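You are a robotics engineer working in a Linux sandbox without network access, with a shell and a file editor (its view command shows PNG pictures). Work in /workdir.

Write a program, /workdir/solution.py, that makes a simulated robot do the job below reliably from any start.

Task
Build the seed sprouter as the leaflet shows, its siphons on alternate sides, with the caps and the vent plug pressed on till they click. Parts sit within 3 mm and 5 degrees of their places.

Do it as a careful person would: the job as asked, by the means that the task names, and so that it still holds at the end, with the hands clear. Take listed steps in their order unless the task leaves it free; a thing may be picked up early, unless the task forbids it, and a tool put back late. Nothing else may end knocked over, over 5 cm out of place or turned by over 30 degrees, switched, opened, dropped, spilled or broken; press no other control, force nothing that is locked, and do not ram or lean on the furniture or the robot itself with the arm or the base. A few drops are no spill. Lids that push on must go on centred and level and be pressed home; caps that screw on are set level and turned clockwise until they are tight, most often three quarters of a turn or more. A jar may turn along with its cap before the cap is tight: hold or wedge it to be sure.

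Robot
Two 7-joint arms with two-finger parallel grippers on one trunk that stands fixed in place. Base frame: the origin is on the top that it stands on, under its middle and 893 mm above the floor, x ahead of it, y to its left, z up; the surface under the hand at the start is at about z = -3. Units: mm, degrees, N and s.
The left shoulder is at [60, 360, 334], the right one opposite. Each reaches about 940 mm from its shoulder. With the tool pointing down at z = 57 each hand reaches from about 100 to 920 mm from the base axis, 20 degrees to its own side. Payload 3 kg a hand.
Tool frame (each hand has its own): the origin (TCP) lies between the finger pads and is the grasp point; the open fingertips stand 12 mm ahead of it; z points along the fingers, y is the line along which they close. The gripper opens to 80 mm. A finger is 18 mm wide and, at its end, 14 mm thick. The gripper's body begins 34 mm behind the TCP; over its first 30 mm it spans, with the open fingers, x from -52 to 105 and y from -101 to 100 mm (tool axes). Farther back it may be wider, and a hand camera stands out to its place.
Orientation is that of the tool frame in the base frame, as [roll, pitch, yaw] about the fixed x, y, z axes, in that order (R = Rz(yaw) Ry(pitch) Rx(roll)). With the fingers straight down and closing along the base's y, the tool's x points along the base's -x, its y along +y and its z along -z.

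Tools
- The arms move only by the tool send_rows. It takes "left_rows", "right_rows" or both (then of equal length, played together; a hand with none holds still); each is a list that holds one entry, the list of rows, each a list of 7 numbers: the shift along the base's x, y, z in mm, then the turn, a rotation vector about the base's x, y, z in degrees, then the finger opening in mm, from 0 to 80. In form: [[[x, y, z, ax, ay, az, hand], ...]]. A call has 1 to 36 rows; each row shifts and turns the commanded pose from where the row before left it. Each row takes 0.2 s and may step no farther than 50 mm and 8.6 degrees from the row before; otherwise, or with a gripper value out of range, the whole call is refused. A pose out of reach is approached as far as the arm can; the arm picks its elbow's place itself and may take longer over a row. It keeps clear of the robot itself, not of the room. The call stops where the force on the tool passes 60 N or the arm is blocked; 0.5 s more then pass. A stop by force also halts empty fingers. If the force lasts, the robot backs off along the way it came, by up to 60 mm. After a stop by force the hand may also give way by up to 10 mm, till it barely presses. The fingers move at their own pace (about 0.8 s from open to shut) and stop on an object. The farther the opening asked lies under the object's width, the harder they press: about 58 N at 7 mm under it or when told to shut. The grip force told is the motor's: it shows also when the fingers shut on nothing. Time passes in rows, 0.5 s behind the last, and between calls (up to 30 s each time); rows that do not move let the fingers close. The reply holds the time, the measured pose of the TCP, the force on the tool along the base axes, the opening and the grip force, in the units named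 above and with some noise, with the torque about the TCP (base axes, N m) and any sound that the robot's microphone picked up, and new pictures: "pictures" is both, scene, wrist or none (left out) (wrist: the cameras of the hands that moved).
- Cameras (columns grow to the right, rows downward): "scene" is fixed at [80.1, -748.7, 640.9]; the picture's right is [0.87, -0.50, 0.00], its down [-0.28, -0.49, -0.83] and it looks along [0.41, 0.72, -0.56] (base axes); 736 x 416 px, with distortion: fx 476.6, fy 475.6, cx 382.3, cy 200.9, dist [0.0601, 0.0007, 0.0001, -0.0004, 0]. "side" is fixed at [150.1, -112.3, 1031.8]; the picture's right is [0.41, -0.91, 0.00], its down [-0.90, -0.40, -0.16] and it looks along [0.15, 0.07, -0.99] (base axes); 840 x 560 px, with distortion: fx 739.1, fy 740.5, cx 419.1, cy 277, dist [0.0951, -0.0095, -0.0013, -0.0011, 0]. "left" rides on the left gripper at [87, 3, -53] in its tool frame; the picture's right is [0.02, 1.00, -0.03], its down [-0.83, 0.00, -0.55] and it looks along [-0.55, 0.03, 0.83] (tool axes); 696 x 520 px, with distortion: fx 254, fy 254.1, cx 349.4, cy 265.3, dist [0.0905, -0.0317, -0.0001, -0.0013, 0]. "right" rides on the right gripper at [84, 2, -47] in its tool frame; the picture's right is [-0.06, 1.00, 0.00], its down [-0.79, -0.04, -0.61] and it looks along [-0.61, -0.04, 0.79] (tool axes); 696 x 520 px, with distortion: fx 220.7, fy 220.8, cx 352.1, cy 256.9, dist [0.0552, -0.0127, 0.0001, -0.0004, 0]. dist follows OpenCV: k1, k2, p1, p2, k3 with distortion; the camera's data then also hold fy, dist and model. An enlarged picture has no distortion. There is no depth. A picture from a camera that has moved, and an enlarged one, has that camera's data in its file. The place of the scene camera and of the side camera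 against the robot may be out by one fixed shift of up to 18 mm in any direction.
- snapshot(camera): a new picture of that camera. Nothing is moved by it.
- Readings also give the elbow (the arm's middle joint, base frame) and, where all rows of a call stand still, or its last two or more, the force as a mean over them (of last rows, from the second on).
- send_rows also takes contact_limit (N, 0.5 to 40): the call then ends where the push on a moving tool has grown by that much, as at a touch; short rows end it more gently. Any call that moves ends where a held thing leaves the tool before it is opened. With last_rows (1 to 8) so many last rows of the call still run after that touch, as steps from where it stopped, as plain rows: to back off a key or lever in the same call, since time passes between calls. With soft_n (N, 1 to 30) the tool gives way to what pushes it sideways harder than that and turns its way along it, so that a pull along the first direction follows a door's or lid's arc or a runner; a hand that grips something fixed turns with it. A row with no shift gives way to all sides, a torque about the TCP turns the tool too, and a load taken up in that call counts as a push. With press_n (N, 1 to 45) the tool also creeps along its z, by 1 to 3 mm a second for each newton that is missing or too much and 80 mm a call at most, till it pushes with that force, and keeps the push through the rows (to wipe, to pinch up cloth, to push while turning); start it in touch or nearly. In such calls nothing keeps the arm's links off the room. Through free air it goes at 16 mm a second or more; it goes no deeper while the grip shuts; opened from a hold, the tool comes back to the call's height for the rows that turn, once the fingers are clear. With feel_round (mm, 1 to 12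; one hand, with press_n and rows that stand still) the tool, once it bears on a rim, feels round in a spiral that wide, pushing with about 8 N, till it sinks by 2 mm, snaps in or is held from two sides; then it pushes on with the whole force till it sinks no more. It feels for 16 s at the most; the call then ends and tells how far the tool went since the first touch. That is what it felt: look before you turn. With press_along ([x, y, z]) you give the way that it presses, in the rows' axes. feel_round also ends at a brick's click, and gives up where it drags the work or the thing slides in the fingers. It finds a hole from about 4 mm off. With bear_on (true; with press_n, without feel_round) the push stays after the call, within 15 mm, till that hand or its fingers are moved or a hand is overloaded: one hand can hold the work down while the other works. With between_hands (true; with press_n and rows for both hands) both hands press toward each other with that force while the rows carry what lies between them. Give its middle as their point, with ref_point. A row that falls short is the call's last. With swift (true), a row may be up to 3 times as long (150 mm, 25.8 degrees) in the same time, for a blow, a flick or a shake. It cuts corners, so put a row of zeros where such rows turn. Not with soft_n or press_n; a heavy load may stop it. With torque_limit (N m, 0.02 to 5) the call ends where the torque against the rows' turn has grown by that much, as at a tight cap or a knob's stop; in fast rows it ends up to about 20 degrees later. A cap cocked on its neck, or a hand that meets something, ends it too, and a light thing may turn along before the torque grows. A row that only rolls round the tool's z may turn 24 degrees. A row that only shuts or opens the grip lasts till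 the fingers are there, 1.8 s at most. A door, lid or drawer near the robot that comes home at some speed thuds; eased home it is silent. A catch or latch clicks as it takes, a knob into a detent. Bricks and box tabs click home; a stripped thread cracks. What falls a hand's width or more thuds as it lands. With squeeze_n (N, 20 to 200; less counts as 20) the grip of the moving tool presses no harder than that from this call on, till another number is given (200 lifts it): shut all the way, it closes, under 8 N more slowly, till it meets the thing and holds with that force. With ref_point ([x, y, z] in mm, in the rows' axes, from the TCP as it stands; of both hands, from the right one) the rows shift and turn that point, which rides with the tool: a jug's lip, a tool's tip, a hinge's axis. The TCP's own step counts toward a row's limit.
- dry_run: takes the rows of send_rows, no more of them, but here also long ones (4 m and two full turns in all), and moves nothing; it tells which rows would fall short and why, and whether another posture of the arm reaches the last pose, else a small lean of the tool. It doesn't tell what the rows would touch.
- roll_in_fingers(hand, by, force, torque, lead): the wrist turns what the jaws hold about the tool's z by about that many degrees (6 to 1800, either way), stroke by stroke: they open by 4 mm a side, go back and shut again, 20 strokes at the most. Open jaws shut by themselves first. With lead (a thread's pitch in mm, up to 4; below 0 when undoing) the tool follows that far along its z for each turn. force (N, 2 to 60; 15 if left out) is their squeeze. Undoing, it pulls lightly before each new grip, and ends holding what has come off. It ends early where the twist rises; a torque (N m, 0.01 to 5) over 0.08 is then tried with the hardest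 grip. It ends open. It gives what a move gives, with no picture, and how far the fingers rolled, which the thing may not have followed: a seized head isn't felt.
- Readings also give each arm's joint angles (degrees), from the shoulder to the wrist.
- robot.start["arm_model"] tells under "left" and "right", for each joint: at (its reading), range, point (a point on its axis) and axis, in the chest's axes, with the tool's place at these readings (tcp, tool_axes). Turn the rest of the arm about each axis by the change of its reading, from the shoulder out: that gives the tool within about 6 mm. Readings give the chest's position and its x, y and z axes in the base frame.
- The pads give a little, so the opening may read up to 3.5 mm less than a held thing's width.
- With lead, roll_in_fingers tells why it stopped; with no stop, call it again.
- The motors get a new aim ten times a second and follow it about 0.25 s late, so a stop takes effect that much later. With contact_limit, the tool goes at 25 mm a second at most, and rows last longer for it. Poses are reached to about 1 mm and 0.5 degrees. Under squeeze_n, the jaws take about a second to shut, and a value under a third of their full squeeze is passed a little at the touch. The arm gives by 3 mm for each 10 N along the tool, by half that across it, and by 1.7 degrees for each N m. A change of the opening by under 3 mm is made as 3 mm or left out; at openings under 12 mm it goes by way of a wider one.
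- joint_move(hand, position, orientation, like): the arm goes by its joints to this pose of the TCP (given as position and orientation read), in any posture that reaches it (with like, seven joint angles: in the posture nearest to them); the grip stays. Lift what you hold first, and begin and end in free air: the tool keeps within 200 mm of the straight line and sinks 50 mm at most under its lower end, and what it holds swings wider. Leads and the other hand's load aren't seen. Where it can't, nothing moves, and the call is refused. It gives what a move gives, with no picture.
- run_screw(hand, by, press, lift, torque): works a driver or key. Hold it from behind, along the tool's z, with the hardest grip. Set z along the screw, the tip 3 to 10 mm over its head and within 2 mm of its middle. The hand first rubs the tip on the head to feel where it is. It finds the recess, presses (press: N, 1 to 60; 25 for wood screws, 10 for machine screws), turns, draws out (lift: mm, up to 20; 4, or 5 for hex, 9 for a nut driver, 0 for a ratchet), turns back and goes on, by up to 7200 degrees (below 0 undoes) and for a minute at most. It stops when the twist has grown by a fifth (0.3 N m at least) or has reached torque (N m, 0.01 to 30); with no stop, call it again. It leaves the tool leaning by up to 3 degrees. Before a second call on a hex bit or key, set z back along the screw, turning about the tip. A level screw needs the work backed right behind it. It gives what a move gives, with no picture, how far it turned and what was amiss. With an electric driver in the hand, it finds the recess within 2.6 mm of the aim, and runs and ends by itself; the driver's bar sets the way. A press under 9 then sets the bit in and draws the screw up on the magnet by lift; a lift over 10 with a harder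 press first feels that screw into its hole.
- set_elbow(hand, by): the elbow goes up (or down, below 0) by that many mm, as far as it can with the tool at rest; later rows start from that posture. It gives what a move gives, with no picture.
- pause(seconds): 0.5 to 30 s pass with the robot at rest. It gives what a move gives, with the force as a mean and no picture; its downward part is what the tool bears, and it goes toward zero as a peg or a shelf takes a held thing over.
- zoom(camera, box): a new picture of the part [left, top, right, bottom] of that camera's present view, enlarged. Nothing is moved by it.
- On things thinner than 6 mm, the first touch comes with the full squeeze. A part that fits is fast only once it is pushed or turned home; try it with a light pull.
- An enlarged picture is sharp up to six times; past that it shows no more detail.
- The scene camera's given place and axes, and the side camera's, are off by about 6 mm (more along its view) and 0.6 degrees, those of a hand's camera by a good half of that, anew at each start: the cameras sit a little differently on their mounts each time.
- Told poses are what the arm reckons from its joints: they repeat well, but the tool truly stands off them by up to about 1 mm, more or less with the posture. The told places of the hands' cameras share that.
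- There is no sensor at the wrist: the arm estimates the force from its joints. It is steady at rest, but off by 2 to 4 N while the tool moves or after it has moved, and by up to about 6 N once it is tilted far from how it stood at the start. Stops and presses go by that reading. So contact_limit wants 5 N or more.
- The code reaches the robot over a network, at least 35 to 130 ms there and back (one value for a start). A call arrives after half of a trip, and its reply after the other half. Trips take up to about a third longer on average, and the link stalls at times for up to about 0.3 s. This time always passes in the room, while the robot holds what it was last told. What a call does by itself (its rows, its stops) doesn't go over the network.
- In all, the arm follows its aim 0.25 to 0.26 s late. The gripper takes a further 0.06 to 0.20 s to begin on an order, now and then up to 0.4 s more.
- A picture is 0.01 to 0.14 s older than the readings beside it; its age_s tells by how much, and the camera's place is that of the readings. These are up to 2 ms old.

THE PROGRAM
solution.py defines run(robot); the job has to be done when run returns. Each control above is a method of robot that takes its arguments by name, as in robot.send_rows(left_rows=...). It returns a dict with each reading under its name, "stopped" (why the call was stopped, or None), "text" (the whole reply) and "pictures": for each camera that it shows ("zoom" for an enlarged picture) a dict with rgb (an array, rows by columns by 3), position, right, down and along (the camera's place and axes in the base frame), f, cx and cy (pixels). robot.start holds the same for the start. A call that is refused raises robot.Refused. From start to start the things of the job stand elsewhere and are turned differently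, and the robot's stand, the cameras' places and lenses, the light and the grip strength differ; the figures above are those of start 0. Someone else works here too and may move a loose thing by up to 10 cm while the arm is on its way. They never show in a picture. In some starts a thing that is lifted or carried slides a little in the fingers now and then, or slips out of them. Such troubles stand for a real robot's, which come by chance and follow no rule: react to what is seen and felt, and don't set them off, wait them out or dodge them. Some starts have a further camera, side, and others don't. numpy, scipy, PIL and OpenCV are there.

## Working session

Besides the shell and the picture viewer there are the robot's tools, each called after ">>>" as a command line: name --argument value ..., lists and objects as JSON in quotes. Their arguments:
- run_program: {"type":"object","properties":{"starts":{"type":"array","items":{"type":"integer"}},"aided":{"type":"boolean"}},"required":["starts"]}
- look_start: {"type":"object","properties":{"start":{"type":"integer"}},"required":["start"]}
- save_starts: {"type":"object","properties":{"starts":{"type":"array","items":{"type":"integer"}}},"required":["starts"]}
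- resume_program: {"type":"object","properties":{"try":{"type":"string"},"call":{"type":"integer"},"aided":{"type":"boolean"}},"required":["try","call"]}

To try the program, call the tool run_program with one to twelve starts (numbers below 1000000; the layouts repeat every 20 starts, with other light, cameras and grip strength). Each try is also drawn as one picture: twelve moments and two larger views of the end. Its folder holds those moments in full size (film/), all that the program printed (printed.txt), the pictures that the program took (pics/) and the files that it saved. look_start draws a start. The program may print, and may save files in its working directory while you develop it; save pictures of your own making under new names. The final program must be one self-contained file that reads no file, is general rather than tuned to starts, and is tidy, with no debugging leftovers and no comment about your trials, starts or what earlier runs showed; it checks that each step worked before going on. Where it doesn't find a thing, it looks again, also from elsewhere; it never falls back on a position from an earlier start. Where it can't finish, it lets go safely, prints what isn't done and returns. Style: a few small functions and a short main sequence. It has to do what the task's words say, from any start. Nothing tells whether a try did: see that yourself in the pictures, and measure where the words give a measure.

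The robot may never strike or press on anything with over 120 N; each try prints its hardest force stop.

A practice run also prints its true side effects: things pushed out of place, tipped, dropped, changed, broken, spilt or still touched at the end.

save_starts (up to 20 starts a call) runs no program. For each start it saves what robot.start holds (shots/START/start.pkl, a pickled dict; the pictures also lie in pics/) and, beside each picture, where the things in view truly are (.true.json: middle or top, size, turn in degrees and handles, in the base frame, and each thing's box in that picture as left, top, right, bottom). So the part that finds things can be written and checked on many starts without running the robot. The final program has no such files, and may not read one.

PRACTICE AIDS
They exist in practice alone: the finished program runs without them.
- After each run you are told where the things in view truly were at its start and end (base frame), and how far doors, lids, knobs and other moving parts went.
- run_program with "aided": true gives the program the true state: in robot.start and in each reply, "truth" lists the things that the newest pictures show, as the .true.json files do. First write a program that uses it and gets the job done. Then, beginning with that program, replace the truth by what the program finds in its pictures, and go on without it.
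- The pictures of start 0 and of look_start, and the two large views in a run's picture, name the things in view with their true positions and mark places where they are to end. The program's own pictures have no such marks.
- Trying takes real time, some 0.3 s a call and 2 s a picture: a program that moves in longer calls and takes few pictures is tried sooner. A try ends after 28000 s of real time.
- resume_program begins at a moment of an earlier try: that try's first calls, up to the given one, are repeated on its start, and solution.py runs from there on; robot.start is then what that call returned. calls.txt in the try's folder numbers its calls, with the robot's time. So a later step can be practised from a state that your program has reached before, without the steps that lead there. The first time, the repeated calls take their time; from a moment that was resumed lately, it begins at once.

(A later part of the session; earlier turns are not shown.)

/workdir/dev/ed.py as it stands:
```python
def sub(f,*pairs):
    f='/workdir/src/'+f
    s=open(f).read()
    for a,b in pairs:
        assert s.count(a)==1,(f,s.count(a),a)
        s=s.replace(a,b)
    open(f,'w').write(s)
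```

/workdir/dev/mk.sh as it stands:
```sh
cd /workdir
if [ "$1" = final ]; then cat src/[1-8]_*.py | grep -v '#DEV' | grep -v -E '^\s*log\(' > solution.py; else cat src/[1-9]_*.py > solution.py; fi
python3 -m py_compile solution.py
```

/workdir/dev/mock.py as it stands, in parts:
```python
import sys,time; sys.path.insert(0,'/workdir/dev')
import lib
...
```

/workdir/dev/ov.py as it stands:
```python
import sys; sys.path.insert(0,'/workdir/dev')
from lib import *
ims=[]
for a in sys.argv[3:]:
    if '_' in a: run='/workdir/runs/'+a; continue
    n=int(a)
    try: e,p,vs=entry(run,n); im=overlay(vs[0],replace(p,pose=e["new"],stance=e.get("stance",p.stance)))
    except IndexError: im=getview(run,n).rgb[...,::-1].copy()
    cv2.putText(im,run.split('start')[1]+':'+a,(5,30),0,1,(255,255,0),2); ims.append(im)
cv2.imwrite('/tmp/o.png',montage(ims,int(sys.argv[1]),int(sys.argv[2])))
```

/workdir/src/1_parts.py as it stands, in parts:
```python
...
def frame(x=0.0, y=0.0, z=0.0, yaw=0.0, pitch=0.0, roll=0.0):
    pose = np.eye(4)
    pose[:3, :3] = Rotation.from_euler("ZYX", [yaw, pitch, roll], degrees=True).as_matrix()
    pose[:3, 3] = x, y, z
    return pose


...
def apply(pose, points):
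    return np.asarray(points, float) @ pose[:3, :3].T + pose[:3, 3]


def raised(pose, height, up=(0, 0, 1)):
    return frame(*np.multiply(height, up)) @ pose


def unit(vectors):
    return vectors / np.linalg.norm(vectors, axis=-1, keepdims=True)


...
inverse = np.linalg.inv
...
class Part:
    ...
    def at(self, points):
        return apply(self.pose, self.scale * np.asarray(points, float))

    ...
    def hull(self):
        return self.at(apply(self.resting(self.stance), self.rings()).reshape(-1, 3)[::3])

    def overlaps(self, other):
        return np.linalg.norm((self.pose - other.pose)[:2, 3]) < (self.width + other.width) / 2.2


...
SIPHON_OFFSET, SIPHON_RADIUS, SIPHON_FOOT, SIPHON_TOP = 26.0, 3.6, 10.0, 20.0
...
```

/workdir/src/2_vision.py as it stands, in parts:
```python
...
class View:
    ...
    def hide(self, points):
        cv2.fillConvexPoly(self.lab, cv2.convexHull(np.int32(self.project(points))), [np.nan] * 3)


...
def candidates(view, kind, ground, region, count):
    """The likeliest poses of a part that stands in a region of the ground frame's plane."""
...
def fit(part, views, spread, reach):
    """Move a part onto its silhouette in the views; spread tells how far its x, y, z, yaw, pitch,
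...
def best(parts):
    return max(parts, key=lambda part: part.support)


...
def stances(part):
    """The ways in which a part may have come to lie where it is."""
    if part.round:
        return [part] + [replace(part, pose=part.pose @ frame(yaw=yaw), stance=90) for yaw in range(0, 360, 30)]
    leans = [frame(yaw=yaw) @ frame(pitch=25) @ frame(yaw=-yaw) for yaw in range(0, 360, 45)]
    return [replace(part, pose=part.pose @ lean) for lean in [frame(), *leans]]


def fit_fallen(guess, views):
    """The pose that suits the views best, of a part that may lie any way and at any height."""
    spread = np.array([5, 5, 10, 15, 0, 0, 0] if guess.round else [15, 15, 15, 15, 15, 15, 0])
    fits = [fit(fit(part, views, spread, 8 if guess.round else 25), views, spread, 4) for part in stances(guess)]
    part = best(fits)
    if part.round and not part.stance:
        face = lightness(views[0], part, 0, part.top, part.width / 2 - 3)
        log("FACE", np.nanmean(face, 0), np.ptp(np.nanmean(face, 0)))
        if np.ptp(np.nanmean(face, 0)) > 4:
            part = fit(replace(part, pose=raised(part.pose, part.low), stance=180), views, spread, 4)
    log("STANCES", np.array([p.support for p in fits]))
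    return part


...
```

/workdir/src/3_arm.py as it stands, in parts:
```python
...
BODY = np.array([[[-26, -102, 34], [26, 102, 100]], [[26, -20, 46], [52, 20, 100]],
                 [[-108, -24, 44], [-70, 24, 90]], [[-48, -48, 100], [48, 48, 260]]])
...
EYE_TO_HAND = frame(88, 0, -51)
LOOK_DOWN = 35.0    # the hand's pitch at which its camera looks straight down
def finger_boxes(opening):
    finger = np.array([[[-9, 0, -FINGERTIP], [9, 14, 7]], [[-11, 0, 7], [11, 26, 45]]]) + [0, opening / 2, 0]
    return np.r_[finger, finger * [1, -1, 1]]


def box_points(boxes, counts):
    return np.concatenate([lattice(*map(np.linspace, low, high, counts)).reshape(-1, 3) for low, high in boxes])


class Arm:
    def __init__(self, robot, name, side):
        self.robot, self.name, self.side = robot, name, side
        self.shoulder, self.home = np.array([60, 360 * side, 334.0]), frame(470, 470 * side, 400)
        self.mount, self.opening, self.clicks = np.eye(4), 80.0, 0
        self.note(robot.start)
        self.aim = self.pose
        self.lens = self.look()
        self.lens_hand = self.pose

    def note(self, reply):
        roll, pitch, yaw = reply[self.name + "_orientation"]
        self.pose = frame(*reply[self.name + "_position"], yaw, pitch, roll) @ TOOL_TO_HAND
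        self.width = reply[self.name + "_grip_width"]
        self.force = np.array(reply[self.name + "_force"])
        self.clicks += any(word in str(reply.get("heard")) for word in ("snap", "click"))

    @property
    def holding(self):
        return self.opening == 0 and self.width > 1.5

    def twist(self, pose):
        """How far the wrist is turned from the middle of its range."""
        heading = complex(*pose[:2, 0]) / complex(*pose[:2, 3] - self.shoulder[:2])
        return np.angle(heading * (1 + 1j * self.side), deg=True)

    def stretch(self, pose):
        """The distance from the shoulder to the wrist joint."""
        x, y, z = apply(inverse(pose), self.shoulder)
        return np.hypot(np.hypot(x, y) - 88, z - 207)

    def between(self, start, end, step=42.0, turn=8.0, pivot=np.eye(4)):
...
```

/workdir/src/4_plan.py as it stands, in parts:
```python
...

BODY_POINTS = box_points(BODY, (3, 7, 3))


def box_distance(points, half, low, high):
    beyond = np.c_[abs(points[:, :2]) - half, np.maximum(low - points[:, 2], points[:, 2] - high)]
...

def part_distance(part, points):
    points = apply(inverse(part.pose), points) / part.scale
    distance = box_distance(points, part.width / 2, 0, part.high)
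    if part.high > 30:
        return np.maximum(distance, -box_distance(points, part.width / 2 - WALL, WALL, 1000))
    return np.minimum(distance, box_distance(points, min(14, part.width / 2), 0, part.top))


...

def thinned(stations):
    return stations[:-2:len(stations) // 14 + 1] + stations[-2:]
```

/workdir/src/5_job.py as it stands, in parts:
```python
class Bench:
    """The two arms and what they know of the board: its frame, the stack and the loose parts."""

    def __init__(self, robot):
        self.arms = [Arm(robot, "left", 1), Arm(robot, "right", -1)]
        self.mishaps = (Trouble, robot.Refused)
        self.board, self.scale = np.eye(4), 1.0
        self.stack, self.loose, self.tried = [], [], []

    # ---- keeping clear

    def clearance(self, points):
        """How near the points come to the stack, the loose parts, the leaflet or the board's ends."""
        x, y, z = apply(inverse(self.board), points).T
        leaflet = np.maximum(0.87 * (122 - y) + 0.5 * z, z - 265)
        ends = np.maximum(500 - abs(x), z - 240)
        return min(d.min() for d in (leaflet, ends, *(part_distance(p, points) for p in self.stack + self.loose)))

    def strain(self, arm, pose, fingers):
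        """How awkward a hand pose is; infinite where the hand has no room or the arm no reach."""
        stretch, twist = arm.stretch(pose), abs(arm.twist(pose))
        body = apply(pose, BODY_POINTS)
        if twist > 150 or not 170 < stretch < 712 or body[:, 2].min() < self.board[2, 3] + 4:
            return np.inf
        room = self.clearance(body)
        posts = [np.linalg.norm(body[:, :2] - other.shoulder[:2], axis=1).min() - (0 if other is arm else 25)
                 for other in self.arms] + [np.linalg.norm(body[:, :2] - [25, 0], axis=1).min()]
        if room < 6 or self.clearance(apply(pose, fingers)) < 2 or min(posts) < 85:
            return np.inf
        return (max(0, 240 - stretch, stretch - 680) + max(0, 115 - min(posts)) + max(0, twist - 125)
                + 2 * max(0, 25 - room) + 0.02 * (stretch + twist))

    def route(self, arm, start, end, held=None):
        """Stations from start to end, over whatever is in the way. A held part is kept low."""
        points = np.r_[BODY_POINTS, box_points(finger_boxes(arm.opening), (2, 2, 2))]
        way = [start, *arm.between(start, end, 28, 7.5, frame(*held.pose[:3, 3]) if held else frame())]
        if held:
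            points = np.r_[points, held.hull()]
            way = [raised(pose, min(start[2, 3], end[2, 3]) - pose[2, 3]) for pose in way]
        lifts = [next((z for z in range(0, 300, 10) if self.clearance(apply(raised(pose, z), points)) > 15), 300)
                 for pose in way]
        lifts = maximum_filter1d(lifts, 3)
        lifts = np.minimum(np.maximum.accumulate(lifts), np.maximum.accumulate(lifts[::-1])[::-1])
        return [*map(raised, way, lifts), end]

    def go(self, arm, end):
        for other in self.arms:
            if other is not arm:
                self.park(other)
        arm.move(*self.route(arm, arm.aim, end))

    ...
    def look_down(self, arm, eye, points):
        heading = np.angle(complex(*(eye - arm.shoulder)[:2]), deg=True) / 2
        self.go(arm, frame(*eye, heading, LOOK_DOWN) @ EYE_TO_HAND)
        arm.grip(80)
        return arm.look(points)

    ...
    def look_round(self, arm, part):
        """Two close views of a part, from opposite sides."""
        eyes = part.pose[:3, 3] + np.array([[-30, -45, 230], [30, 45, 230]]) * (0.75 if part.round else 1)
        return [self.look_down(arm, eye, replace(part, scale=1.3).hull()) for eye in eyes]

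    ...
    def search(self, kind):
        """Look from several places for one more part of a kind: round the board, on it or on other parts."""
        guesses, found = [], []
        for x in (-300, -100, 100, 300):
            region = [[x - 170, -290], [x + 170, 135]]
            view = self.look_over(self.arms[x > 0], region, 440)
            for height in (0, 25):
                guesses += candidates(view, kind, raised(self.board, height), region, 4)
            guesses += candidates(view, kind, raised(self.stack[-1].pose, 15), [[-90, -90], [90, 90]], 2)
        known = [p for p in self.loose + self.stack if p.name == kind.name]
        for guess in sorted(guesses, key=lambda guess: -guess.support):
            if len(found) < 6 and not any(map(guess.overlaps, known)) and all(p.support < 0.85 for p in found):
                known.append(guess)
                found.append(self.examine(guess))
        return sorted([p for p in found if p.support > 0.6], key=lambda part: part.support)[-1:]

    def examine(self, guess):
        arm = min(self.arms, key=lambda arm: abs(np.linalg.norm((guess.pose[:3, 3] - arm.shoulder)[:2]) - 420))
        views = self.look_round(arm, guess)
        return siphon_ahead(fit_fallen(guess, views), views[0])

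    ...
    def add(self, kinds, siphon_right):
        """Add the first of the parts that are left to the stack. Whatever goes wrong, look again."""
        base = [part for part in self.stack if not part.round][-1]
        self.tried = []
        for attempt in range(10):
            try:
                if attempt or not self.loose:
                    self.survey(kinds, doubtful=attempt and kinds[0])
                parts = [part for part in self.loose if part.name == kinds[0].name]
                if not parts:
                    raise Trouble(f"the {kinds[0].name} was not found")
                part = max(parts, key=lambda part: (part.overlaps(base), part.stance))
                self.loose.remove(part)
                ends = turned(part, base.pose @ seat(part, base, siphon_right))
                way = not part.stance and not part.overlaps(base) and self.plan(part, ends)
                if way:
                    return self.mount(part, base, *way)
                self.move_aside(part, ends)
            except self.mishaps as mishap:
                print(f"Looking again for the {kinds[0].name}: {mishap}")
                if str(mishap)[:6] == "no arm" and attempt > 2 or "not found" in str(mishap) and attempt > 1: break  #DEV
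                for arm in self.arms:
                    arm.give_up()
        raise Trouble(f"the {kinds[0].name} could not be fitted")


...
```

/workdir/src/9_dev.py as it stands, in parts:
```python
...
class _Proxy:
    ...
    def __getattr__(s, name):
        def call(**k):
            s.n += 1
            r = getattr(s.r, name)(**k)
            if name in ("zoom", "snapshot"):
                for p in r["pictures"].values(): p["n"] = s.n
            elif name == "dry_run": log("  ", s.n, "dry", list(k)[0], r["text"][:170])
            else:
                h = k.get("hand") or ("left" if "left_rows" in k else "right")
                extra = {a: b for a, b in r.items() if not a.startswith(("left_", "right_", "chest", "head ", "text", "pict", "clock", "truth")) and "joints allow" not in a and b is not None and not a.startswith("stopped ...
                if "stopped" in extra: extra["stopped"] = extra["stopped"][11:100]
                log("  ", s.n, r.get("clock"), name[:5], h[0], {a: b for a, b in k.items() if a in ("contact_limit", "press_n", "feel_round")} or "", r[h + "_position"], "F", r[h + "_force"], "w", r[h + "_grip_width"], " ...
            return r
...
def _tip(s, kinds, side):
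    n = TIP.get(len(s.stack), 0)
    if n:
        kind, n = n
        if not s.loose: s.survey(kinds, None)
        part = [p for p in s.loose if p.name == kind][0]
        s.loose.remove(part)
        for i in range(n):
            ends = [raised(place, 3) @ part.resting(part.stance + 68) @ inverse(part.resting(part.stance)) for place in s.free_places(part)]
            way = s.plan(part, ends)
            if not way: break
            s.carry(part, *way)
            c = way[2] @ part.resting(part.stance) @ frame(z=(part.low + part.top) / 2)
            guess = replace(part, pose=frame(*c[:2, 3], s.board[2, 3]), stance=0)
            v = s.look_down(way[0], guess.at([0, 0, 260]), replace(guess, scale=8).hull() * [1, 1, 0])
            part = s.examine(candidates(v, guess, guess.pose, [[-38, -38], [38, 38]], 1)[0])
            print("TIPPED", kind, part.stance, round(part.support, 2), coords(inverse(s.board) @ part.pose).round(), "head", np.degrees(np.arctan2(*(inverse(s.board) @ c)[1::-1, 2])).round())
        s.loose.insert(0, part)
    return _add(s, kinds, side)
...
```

View /tmp/o.png

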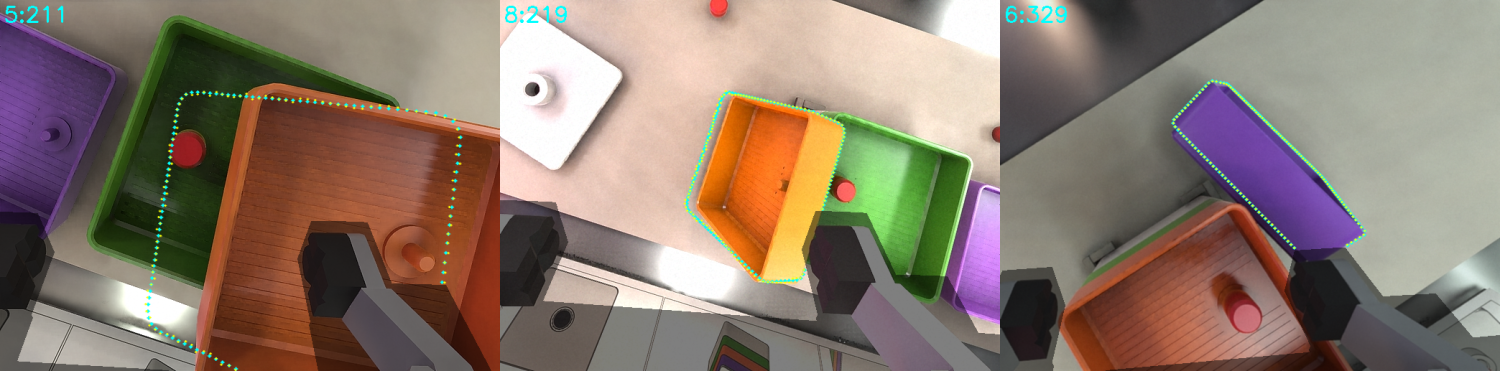

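```bash
cd /workdir && python3 - <<'E'
import sys; sys.path.insert(0,'/workdir/dev')
from ed import sub
sub('3_arm.py',
('''    def stretch(self, pose):
        """The distance from the shoulder to the wrist joint."""
        x, y, z = apply(inverse(pose), self.shoulder)
        return np.hypot(np.hypot(x, y) - 88, z - 207)
''','''    def wrist(self, pose):
        """About where the wrist joint is."""
        return apply(pose, [*88 * unit(apply(inverse(pose), self.shoulder)[:2]), 207])
'''))
sub('2_vision.py',
('''    fits = [fit(fit(part, views, spread, 8 if guess.round else 25), views, spread, 4) for part in stances(guess)]
''','''    fits = stances(guess)
    for reach in (8, 4) if guess.round else (25, 12, 5):
        fits = [fit(part, views, spread, reach) for part in fits]
'''))
sub('4_plan.py',('''def thinned(''','''def ledges(top, kind):
    """The planes on which a fallen part may lie in or on the stack's top part, or lean against it."""
    if kind.round:
        return [raised(top.pose, SIPHON_FOOT)]
    return [top.pose @ frame(yaw=yaw) @ frame(top.width / 2, 0, top.high, pitch=lean)
            for yaw in range(0, 360, 90) for lean in (0, 20, 40, 60)]


def thinned('''))
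sub('5_job.py',
('''    def strain(self''','''    def room(self, arm, pose, points):
        return min(self.clearance(apply(pose, points)), self.clearance([arm.wrist(pose)]) - 72)

    def lift(self, arm, pose, points, margin):
        """How much higher the hand has to be to have this margin round it."""
        return next((z + 10 for z in range(200, -1, -10) if self.room(arm, raised(pose, z), points) < margin), 0)

    def strain(self'''),
('stretch, twist = arm.stretch(pose),','stretch, twist = np.linalg.norm(arm.wrist(pose) - arm.shoulder),'),
('room = self.clearance(body)','room = self.room(arm, pose, BODY_POINTS)'),
('''        lifts = [next((z for z in range(0, 300, 10) if self.clearance(apply(raised(pose, z), points)) > 15), 300)
                 for pose in way]
        lifts = maximum_filter1d(lifts, 3)
''','''        lifts = maximum_filter1d([self.lift(arm, pose, points, 15) for pose in way], 3)
'''),
('''        self.go(arm, frame(*eye, heading, LOOK_DOWN) @ EYE_TO_HAND)
''','''        pose = frame(*eye, heading, LOOK_DOWN) @ EYE_TO_HAND
        self.go(arm, raised(pose, self.lift(arm, pose, hand_points(80), 25)))
'''),
('points = np.r_[BODY_POINTS, box_points(finger_boxes(arm.opening), (2, 2, 2))]','points = hand_points(arm.opening)'),
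('np.array([[-30, -45, 230], [30, 45, 230]]) * (0.75 if part.round else 1)','np.array([[-45, -55, 260], [5, 55, 260]]) * (0.75 if part.round else 1)'),
('''        guesses, found = [], []
''','''        top, guesses, found = self.top, [], []
'''),
('''            for height in (0, 25):
                guesses += candidates(view, kind, raised(self.board, height), region, 4)
            guesses += candidates(view, kind, raised(self.stack[-1].pose, 15), [[-90, -90], [90, 90]], 2)
        known = [p for p in self.loose + self.stack if p.name == kind.name]
        for guess in sorted(guesses, key=lambda guess: -guess.support):
            if len(found) < 6 and not any(map(guess.overlaps, known)) and all(p.support < 0.85 for p in found):
                known.append(guess)
                found.append(self.examine(guess))
        return sorted([p for p in found if p.support > 0.6], key=lambda part: part.support)[-1:]
''','''            for ledge in ledges(top, kind):
                guesses += candidates(view, kind, ledge, np.outer([-1, 1], [50 + kind.width] * 2), 2)
            view.hide(np.r_[top.hull(), self.stack[0].hull()])
            for height in (0, 30):
                guesses += candidates(view, kind, raised(self.board, height), region, 4)
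        known = [p for p in self.loose + self.stack if p.name == kind.name]
        guesses = [guess for guess in guesses if all(guess.distance(p) > 15 for p in known)]
        while guesses and len(found) < 5 and all(p.support < 0.85 for p in found):
            guess = best(guesses)
            guesses = [other for other in guesses if other.distance(guess) > 35]
            found.append(self.examine(guess))
        return [best(found)] if found and best(found).support > 0.6 else []
'''),
('''    # ---- keeping clear
''','''    @property
    def top(self):
        return [part for part in self.stack if not part.round][-1]

    # ---- keeping clear
'''),
('''        base = [part for part in self.stack if not part.round][-1]
        self.tried = []
''','''        base, self.tried = self.top, []
'''))
sub('1_parts.py',('''    def overlaps(''','''    def distance(self, other):
        return np.linalg.norm((self.pose - other.pose)[:3, 3])

    def overlaps('''))
sub('9_dev.py',('extra["stopped"][11:100]','"contact" if "as was asked" in extra["stopped"] else extra["stopped"][11:220]'),
('v = s.look_down(way[0], guess.at([0, 0, 260])','v = s.look_down(s.arms[int(c[1, 3] < 0)], guess.at([0, 0, 300])'))
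E
grep -n "def lift" -A4 src/5_job.py; sh dev/mk.sh
```

```text
28:    def lift(self, arm, pose, points, margin):
29-        """How much higher the hand has to be to have this margin round it."""
30-        return next((z + 10 for z in range(200, -1, -10) if self.room(arm, raised(pose, z), points) < margin), 0)
31-
32-    def strain(self, arm, pose, fingers):
```

```bash
cd /workdir && python3 - <<'E'
import sys; sys.path.insert(0,'/workdir/dev')
from ed import sub
sub('3_arm.py',('''class Arm:''','''def hand_points(opening):
    return np.r_[BODY_POINTS, box_points(finger_boxes(opening), (2, 2, 2))]


BODY_POINTS = box_points(BODY, (3, 7, 3))


class Arm:'''))
sub('4_plan.py',('''BODY_POINTS = box_points(BODY, (3, 7, 3))


''',''),('def part_distance(part, points):','def part_distance(part, points, hollow):'),('if part.high > 30:','if hollow and part.high > 30:'))
sub('5_job.py',
('next((z + 10 for z in range(200, -1, -10) if self.room(arm, raised(pose, z), points) < margin), 0)','next((z for z in range(0, 300, 10) if self.room(arm, raised(pose, z), points) > margin), 300)'),
('def clearance(self, points):','def clearance(self, points, hollow=False):'),
('''        return min(d.min() for d in (leaflet, ends, *(part_distance(p, points) for p in self.stack + self.loose)))
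''','''        return np.min([leaflet, ends, *(part_distance(part, points, hollow) for part in self.stack + self.loose)])
'''),
('self.clearance(apply(pose, fingers)) < 2','self.clearance(apply(pose, fingers), hollow=True) < 2'),
('[[-45, -55, 260], [5, 55, 260]]','[[-10, -55, 260], [40, 55, 260]]'))
E
sh dev/mk.sh
```

```text
(no output)
```

>>> run_program --starts '[5,6,7,8,9,10]'

```text
start 5: the program ran to its end; ended at 311 s after 183 calls; force stops 0; side effects: none; picture: runs/020_start5/film.png
truly, at the start (base frame, mm): sprouting tier middle [373.0, -369.0, 22.0], turned 141.0 degrees; sprouting tier middle [364.0, 97.0, 22.0], turned 121.0 degrees; sprouting tier middle [394.0, -200.0, 22.0], turned 88.0 degrees; sprouter lid middle [363.0, 247.0, 17.0], turned 179.0 degrees; siphon cap middle [257.0, 141.0, 12.0], turned -70.0 degrees; siphon cap middle [264.0, 61.0, 12.0], turned -55.0 degrees; siphon cap middle [262.0, -248.0, 12.0], turned -44.0 degrees; vent plug middle [272.0, -374.0, 16.0], turned -87.0 degrees; sprouter leaflet middle [596.0, -64.0, 123.0], turned -86.0 degrees; drip dish middle [362.0, -68.0, 28.0], turned -87.0 degrees; sprouter kit board middle [332.0, -69.0, 5.0], turned -87.0 degrees
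truly, at the end (base frame, mm): sprouting tier middle [372.0, -66.0, 68.0], turned -86.0 degrees; sprouting tier middle [364.0, 97.0, 22.0], turned 121.0 degrees; sprouting tier middle [394.0, -200.0, 22.0], turned 88.0 degrees; sprouter lid middle [363.0, 247.0, 17.0], turned 179.0 degrees; siphon cap middle [257.0, 141.0, 12.0], turned -70.0 degrees; siphon cap middle [264.0, 61.0, 12.0], turned -55.0 degrees; siphon cap middle [262.0, -248.0, 12.0], turned -44.0 degrees; vent plug middle [272.0, -374.0, 16.0], turned -87.0 degrees; misting bottle middle [236.0, 491.0, 110.0], turned 173.0 degrees
truly, parts that move: misting bottle trigger turns from 0 (shut) to 20 (open) degrees: -0 at the start, -0 to -0 on the way, -0 at the end
DROP green tier [18. -1. 69.]
green tier: test drop
green tier: no arm can take the green tier
green tier: no arm can take the green tier
green tier: no arm can take the green tier
Not done: the green tier could not be fitted. Still to be fitted: green tier, cap, orange tier, cap, purple tier, cap, lid, plug.

start 6: the program ran to its end; ended at 716 s after 420 calls; force stops 0; side effects: the hand isn't clear of sp tier2; picture: runs/020_start6/film.png
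truly, at the start (base frame, mm): sprouting tier middle [338.0, -268.0, 18.0], turned 89.0 degrees; sprouting tier middle [376.0, 186.0, 18.0], turned -16.0 degrees; sprouting tier middle [358.0, 27.0, 18.0], turned 78.0 degrees; sprouter lid middle [320.0, -415.0, 13.0], turned -141.0 degrees; siphon cap middle [237.0, 101.0, 9.0], turned 0.0 degrees; siphon cap middle [233.0, 19.0, 9.0], turned 23.0 degrees; siphon cap middle [207.0, -283.0, 9.0], turned -96.0 degrees; vent plug middle [176.0, -390.0, 11.0], turned 115.0 degrees; sprouter leaflet middle [552.0, -138.0, 123.0], turned -96.0 degrees; drip dish middle [324.0, -116.0, 24.0], turned -95.0 degrees; sprouter kit board middle [295.0, -114.0, 1.0], turned -95.0 degrees
truly, at the end (base frame, mm): sprouting tier middle [324.0, -117.0, 60.0], turned -95.0 degrees; sprouting tier middle [324.0, -117.0, 89.0], turned 85.0 degrees; sprouting tier middle [324.0, -117.0, 118.0], turned -95.0 degrees; sprouter lid middle [320.0, -415.0, 13.0], turned -141.0 degrees; siphon cap middle [322.0, -142.0, 60.0], turned 80.0 degrees; siphon cap middle [326.0, -92.0, 90.0], turned -55.0 degrees; siphon cap middle [224.0, -281.0, 9.0], turned -106.0 degrees; vent plug middle [176.0, -390.0, 11.0], turned 115.0 degrees; sprouter kit board middle [295.0, -114.0, 1.0], turned -95.0 degrees; drip dish middle [324.0, -116.0, 24.0], turned -95.0 degrees; sprouter leaflet middle [552.0, -138.0, 123.0], turned -96.0 degrees; misting bottle middle [272.0, 454.0, 106.0], turned 165.0 degrees
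truly, parts that move: misting bottle trigger turns from 0 (shut) to 20 (open) degrees: -0 at the start, -0 to -0 on the way, -0 at the end
DROP green tier [137.  24.  59.]
green tier: test drop
DROP orange tier [-284.   25.   49.]
orange tier: test drop
DROP purple tier [-76.  12. 130.]
purple tier: test drop
! ASIDE purple tier 0 [-73. -61.  42. 106.   0. -60.] [-120.  -95.    0.  -90.    0.    0.]
Not done: the right arm fell short. Still to be fitted: cap, lid, plug.

start 7: the program ran to its end; ended at 1323 s after 728 calls; force stops 0; side effects: none; picture: runs/020_start7/film.png
truly, at the start (base frame, mm): sprouting tier middle [384.0, -205.0, 23.0], turned 100.0 degrees; sprouting tier middle [321.0, 238.0, 23.0], turned 83.0 degrees; sprouting tier middle [341.0, 105.0, 23.0], turned 94.0 degrees; sprouter lid middle [393.0, -353.0, 18.0], turned -120.0 degrees; siphon cap middle [200.0, 126.0, 14.0], turned -76.0 degrees; siphon cap middle [222.0, 68.0, 14.0], turned 47.0 degrees; siphon cap middle [280.0, -225.0, 14.0], turned 10.0 degrees; vent plug middle [294.0, -366.0, 18.0], turned -80.0 degrees; sprouter leaflet middle [554.0, 38.0, 126.0], turned -80.0 degrees
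truly, at the end (base frame, mm): sprouting tier middle [341.0, -53.0, 65.0], turned -80.0 degrees; sprouting tier middle [340.0, -53.0, 94.0], turned 100.0 degrees; sprouting tier middle [340.0, -53.0, 124.0], turned -80.0 degrees; sprouter lid middle [340.0, -53.0, 148.0], turned -80.0 degrees; siphon cap middle [345.0, -78.0, 66.0], turned 23.0 degrees; siphon cap middle [335.0, -28.0, 95.0], turned 148.0 degrees; siphon cap middle [345.0, -78.0, 124.0], turned 70.0 degrees; vent plug middle [228.0, -75.0, 15.0], turned -92.0 degrees
truly, parts that move: misting bottle trigger turns from 0 (shut) to 20 (open) degrees: -0 at the start, -0 to -0 on the way, -0 at the end
DROP green tier [13.  1. 70.]
green tier: test drop
! ASIDE green tier 0 [ 12.   1.  49. -15.  -0.   0.] [120.  15.   0.  -0.   0.   0.]
DROP orange tier [-159.   19.   60.]
orange tier: test drop
purple tier: the purple tier was not found
DROP purple tier [-137.   25.  131.]
purple tier: test drop
lid: SLIPPED OUT
DROP plug [ -2.   1. 181.]
plug: test drop
! ASIDE plug 0 [ 15. -22. 137.  90.   0.  -0.] [   0. -115.    0.   45.    0.    0.]
plug: no arm can take the plug
plug: no arm can take the plug
Not done: the plug could not be fitted. Still to be fitted: plug.

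start 8: the program ran to its end; ended at 905 s after 497 calls; force stops 1, the hardest at 77 N; side effects: none; picture: runs/020_start8/film.png
truly, at the start (base frame, mm): sprouting tier middle [353.0, 198.0, 19.0], turned 0.0 degrees; sprouting tier middle [333.0, -257.0, 19.0], turned 86.0 degrees; sprouting tier middle [338.0, 48.0, 19.0], turned 87.0 degrees; sprouter lid middle [309.0, -395.0, 14.0], turned -108.0 degrees; siphon cap middle [225.0, 104.0, 10.0], turned -69.0 degrees; siphon cap middle [232.0, 39.0, 10.0], turned -21.0 degrees; siphon cap middle [189.0, -262.0, 10.0], turned -164.0 degrees; vent plug middle [183.0, -381.0, 12.0], turned -162.0 degrees; sprouter leaflet middle [549.0, -191.0, 122.0], turned -92.0 degrees; misting bottle trigger middle [271.0, 453.0, 178.0], turned to -0.0 degrees (shut 0.0, open 20.0); misting bottle middle [242.0, 460.0, 108.0], turned 167.0 degrees
truly, at the end (base frame, mm): sprouting tier middle [316.0, -108.0, 61.0], turned -92.0 degrees; sprouting tier middle [317.0, -109.0, 91.0], turned 88.0 degrees; sprouting tier middle [318.0, -108.0, 120.0], turned -92.0 degrees; sprouter lid middle [309.0, -395.0, 14.0], turned -108.0 degrees; siphon cap middle [315.0, -133.0, 62.0], turned -131.0 degrees; siphon cap middle [318.0, -83.0, 91.0], turned -101.0 degrees; siphon cap middle [189.0, -262.0, 10.0], turned -164.0 degrees; vent plug middle [183.0, -381.0, 12.0], turned -162.0 degrees; misting bottle trigger middle [271.0, 453.0, 178.0], turned to -0.0 degrees (shut 0.0, open 20.0); misting bottle middle [242.0, 460.0, 108.0], turned 167.0 degrees; sprouter leaflet middle [549.0, -191.0, 122.0], turned -92.0 degrees
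truly, parts that move: misting bottle trigger turns from 0 (shut) to 20 (open) degrees: -0 at the start, -0 to -0 on the way, -0 at the end
DROP green tier [-212.   16.   60.]
green tier: test drop
DROP orange tier [ 64.  10. 101.]
orange tier: test drop
! ASIDE orange tier 0 [  69.    4.   39. -178.  -60.   -2.] [120.  15.   0. -90.   0.   0.]
DROP purple tier [-88.   7. 130.]
purple tier: test drop
! ASIDE purple tier 0 [-62. -28.  57.  99.  -0. -81.] [-120.  -95.    0.  180.    0.    0.]
Not done: the right arm stopped in row 20 (right hand): the force on the tool passed its limit at 77 N (the readings are from afte

start 9: the program ran to its end; ended at 865 s after 474 calls; force stops 0; side effects: none; picture: runs/020_start9/film.png
truly, at the start (base frame, mm): sprouting tier middle [416.0, 33.0, 20.0], turned 75.0 degrees; sprouting tier middle [357.0, -276.0, 20.0], turned -3.0 degrees; sprouting tier middle [439.0, 182.0, 20.0], turned 63.0 degrees; sprouter lid middle [297.0, -421.0, 15.0], turned 71.0 degrees; siphon cap middle [299.0, 97.0, 10.0], turned 87.0 degrees; siphon cap middle [289.0, 30.0, 10.0], turned -69.0 degrees; siphon cap middle [213.0, -245.0, 10.0], turned 7.0 degrees; vent plug middle [191.0, -369.0, 13.0], turned -99.0 degrees; sprouter leaflet middle [564.0, -220.0, 120.0], turned -100.0 degrees; misting bottle middle [362.0, 458.0, 108.0], turned 160.0 degrees; drip dish middle [359.0, -114.0, 26.0], turned -100.0 degrees
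truly, at the end (base frame, mm): sprouting tier middle [359.0, -115.0, 63.0], turned -100.0 degrees; sprouting tier middle [360.0, -115.0, 93.0], turned 80.0 degrees; sprouting tier middle [361.0, -114.0, 123.0], turned -100.0 degrees; sprouter lid middle [361.0, -114.0, 147.0], turned 170.0 degrees; siphon cap middle [355.0, -140.0, 63.0], turned 90.0 degrees; siphon cap middle [365.0, -89.0, 93.0], turned -71.0 degrees; siphon cap middle [356.0, -140.0, 123.0], turned -154.0 degrees; vent plug middle [361.0, -114.0, 163.0], turned -33.0 degrees; misting bottle middle [362.0, 458.0, 108.0], turned 160.0 degrees; sprouter leaflet middle [564.0, -220.0, 120.0], turned -100.0 degrees
truly, parts that move: misting bottle trigger turns from 0 (shut) to 20 (open) degrees: -0 at the start, -0 to -0 on the way, -0 at the end
DROP green tier [-56.  11.  69.]
green tier: test drop
TIPPED cap 90 0.96 [123.  -2.   0.   3.  -0.  -0.] head -0.0
! ASIDE cap 90 [123.  -2.   0.   3.  -0.  -0.] [ 114.   -6.   11. -135.  -72.    0.]
DROP lid [167.  -3. 135.]
lid: test drop
DROP plug [216. -91.  81.]
plug: test drop
The sprouter is built.

start 10: the program ran to its end; ended at 1396 s after 764 calls; force stops 1, the hardest at 60 N; side effects: none; picture: runs/020_start10/film.png
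truly, at the start (base frame, mm): sprouting tier middle [358.0, 66.0, 17.0], turned 95.0 degrees; sprouting tier middle [359.0, 233.0, 17.0], turned 101.0 degrees; sprouting tier middle [374.0, -381.0, 17.0], turned 127.0 degrees; sprouter lid middle [377.0, -212.0, 12.0], turned 100.0 degrees; siphon cap middle [230.0, 137.0, 8.0], turned 36.0 degrees; siphon cap middle [251.0, 54.0, 8.0], turned 134.0 degrees; siphon cap middle [254.0, -235.0, 8.0], turned -55.0 degrees; vent plug middle [256.0, -372.0, 12.0], turned -88.0 degrees; sprouter leaflet middle [593.0, -43.0, 114.0], turned -85.0 degrees; drip dish middle [347.0, -66.0, 24.0], turned -88.0 degrees; sprouter kit board middle [318.0, -67.0, 0.0], turned -88.0 degrees
truly, at the end (base frame, mm): sprouting tier middle [346.0, -66.0, 60.0], turned -88.0 degrees; sprouting tier middle [346.0, -67.0, 89.0], turned 92.0 degrees; sprouting tier middle [346.0, -67.0, 119.0], turned -88.0 degrees; sprouter lid middle [357.0, -247.0, 12.0], turned -68.0 degrees; siphon cap middle [345.0, -41.0, 90.0], turned 15.0 degrees; siphon cap middle [347.0, -92.0, 60.0], turned 141.0 degrees; siphon cap middle [347.0, -93.0, 120.0], turned 13.0 degrees; vent plug middle [256.0, -372.0, 12.0], turned -88.0 degrees; misting bottle trigger middle [253.0, 489.0, 175.0], turned to -0.0 degrees (shut 0.0, open 20.0); misting bottle middle [223.0, 493.0, 105.0], turned 172.0 degrees
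truly, parts that move: misting bottle trigger turns from 0 (shut) to 20 (open) degrees: -0 at the start, -0 to -0 on the way, -0 at the end
DROP green tier [-100.   12.   70.]
green tier: test drop
! ASIDE green tier 0 [-90.  14.  31. 135.  20. -19.] [-160.   15.    0.   90.    0.    0.]
DROP lid [ 74.  11. 159.]
lid: test drop
lid: the fingers met something on their way to the lid
lid: the fingers met something on their way to the lid
lid: the fingers met something on their way to the lid
lid: the fingers missed the lid
lid: the fingers met something on their way to the lid
lid: the fingers met something on their way to the lid
lid: the fingers met something on their way to the lid
lid: the fingers met something on their way to the lid
lid: the fingers met something on their way to the lid
Not done: the lid could not be fitted. Still to be fitted: lid, plug.
```

```bash
cd /workdir && f(){ sed 's/ F \[[^]]*\]//' | cut -c1-$1; }; echo 5; awk '/PRINT DROP/{f=1} f&&/^(fit fallen)|dry/{print} /no arm/{exit}' runs/020_start5/log.txt | f 170 | head -4; echo 6; grep -B8 -A3 'Not done' runs/020_start6/log.txt | grep -v -E '^fit|^SLID'| f 330; grep PLAN runs/020_start6/log.txt | tail -1; echo 8;  grep -B4 'Not done' runs/020_start8/log.txt | f 230; echo 7; awk '/PRINT DROP plug/{f=1} f&&/^(fit fallen|FACE|GAP)|dry/{print} /no arm/{exit}' runs/020_start7/log.txt | f 170 | head; echo 10; grep -B2 "passed its" runs/020_start10/log.txt | f 200; grep 'fit fallen lid' runs/020_start10/log.txt | head -2
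```

```text
5
fit fallen green tier [112, 114] score 0.68 q 0.99 0 [ 374.47  -66.61   50.51 -176.01    4.55    0.36] d [  8.12   4.83 -25.42  -1.55 -15.45  -0.14]
6
   412 705.5 send_ r {'contact_limit': 12} [205.2, -282.1, 17.5] w 30.9 q [ 97  20 -41 172 -21  29 -14] 
   413 707.1 send_ r  [205.2, -282.2, 17.5] w 15.6 q [ 97  20 -41 172 -21  29 -14] 
   415 708.7 send_ r  [205.7, -282.3, 37.9] w 15.6 q [101  12 -48 173 -27  35 -11] 
   416 710.8 send_ r  [223.4, -282.8, 38.1] w 15.6 q [ 18   4  14 173 -48  33  -1] {'right hand out of reach, approached as far as the arm can': 'row 4 (row 4: joint 4 at its end (1 is at the shoulder); short by 7.0 mm and 6.0 degrees)'}
   417 711.6 send_ r  [223.3, -282.8, 38.0] w 15.6 q [ 18   4  14 173 -48  33  -1] {'right hand out of reach, approached as far as the arm can': 'row 1 (row 1: joint 4 at its end (1 is at the shoulder); short by 6.0 mm and 0.0 degrees)'}
PRINT Not done: the right arm fell short. Still to be fitted: cap, lid, plug.
   418 713.4 send_ r {'contact_limit': 10} [223.3, -282.8, 18.6] w 15.3 q [ 16  11  14 171 -58  32   7] {'stopped': 'contact'}
   419 714.8 send_ r  [223.3, -282.8, 18.5] w 26.4 q [ 16  11  14 171 -58  32   7] 
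   420 715.8 send_ r  [223.0, -283.0, 38.6] w 26.4 q [ 15   4  17 173 -49  33   0] {'right hand out of reach, approached as far as the arm can': "row 2 (row 2: the arm would meet the robot's body; short by 10.0 mm and 0.0 degrees)"}
PLAN cap right [ -1.5    0.    17.94 180.    42.     0.  ]
8
   492 dry right_rows right hand would fall short: row 17, 18, 19, 20, 21, 22, 23, 24, 25, 26 (row 17: joint 2, 4 at its end (1 is at the shoulder); short by 16.0 mm and 9.0 degrees; another p
   493 dry right_rows every row is in reach
PLAN cap right [ -2.25   0.    17.61 180.    50.     0.  ]
   494 897.8 send_ r  [188.4, -258.4, 92.6] w 80.0 q [ 19   0  39 168 -24  60  -5] {'stopped': 'row 20 (right hand): the force on the tool passed its limit at 77 N (the readings are from after the stop); the commanded pose is now 
PRINT Not done: the right arm stopped in row 20 (right hand): the force on the tool passed its limit at 77 N (the readings are from after the stop); the commanded pose is now the measured one. Still to be fitted: cap, lid, plug.
7
FACE [24.24 23.03 23.06 23.22 22.84 22.64 22.57 22.21 22.2  22.37 23.06 23.2  22.65 22.65 22.57 22.59 22.51 22.62 22.75 22.91 23.13 23.24] 2.04
fit fallen plug [586, 588] score 0.71 q 0.65 0 [321.45 -72.37 141.85  10.99   0.    -0.  ] d [ 0.05 -2.74 -2.75  0.4   0.   -0.  ]
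fit fallen plug [590, 592] score 0.44 q 0.35 90 [ 299.03 -365.88   32.59  -24.07   -0.      0.  ] d [ 4.45 -3.48 -2.09 55.33 -0.    0.  ]
fit fallen plug [596, 598] score 0.4 q 0.16 90 [ 402.32  186.66   34.53 -168.68   -0.     -0.  ] d [  3.32   2.65  -0.15 -89.27  -0.    -0.  ]
fit fallen plug [600, 602] score 0.38 q 0.16 90 [ 417.88  102.12   35.82 -169.05   -0.      0.  ] d [  1.28   3.4    1.14 -89.65  -0.     0.  ]
fit fallen plug [606, 608] score 0.37 q 0.32 90 [395.65 -19.63 138.13  10.44  -0.     0.  ] d [ 3.68 -0.52 -6.47 -0.15 -0.    0.  ]
   611 dry right_rows every row is in reach
GAP plug [-0.21 -0.6  -3.16 -0.11 -0.27 -0.19] 0 [-0.1 -0.1  3. ]
FACE [26.81 26.16 23.89 22.84 21.75 21.26 20.93 21.17 21.4  21.34 20.85 20.44 20.22 20.43 21.17 21.4  21.26 20.82 19.91 19.37 19.32 19.55] 7.5
fit fallen plug [651, 653] score 0.68 q 0.64 180 [224.97 -74.85   9.6  -92.96  -0.     0.  ] d [  7.76  -4.76 -25.08 -13.56  -0.     0.  ]
10
   629 1128.6 send_ r  [356.7, -247.4, 93.4] w 41.4 q [  28   -4   -8  170   -3   13 -128] 
   630 1130.2 send_ r  [357.7, -246.8, 63.9] w 41.4 q [  28    4   -6  169    2    6 -132] 
   631 1132.1 send_ r {'contact_limit': 12} [358.7, -246.7, 37.6] w 41.4 q [  24   11   -1  167    6    1 -135] {'stopped': 'row 6 (right hand): the force on the tool passed its limit at 60 N (the rea
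fit fallen lid [395, 397] score 0.88 q 0.99 0 [ 368.45 -249.95    9.58  -67.64    0.03   -0.23] d [-2.07 -1.22  9.39 -0.98  0.03 -0.23]
fit fallen lid [440, 442] score 0.87 q 0.99 0 [ 367.99 -249.88    9.53  -67.75    0.03   -0.19] d [-2.31 -1.62  9.34 -1.09  0.03 -0.19]
```

```bash
cd /workdir && python3 dev/ov.py 3 520 020_start7 586 588 651 653 020_start10 395 020_start5 112
```

```text
(no output)
```

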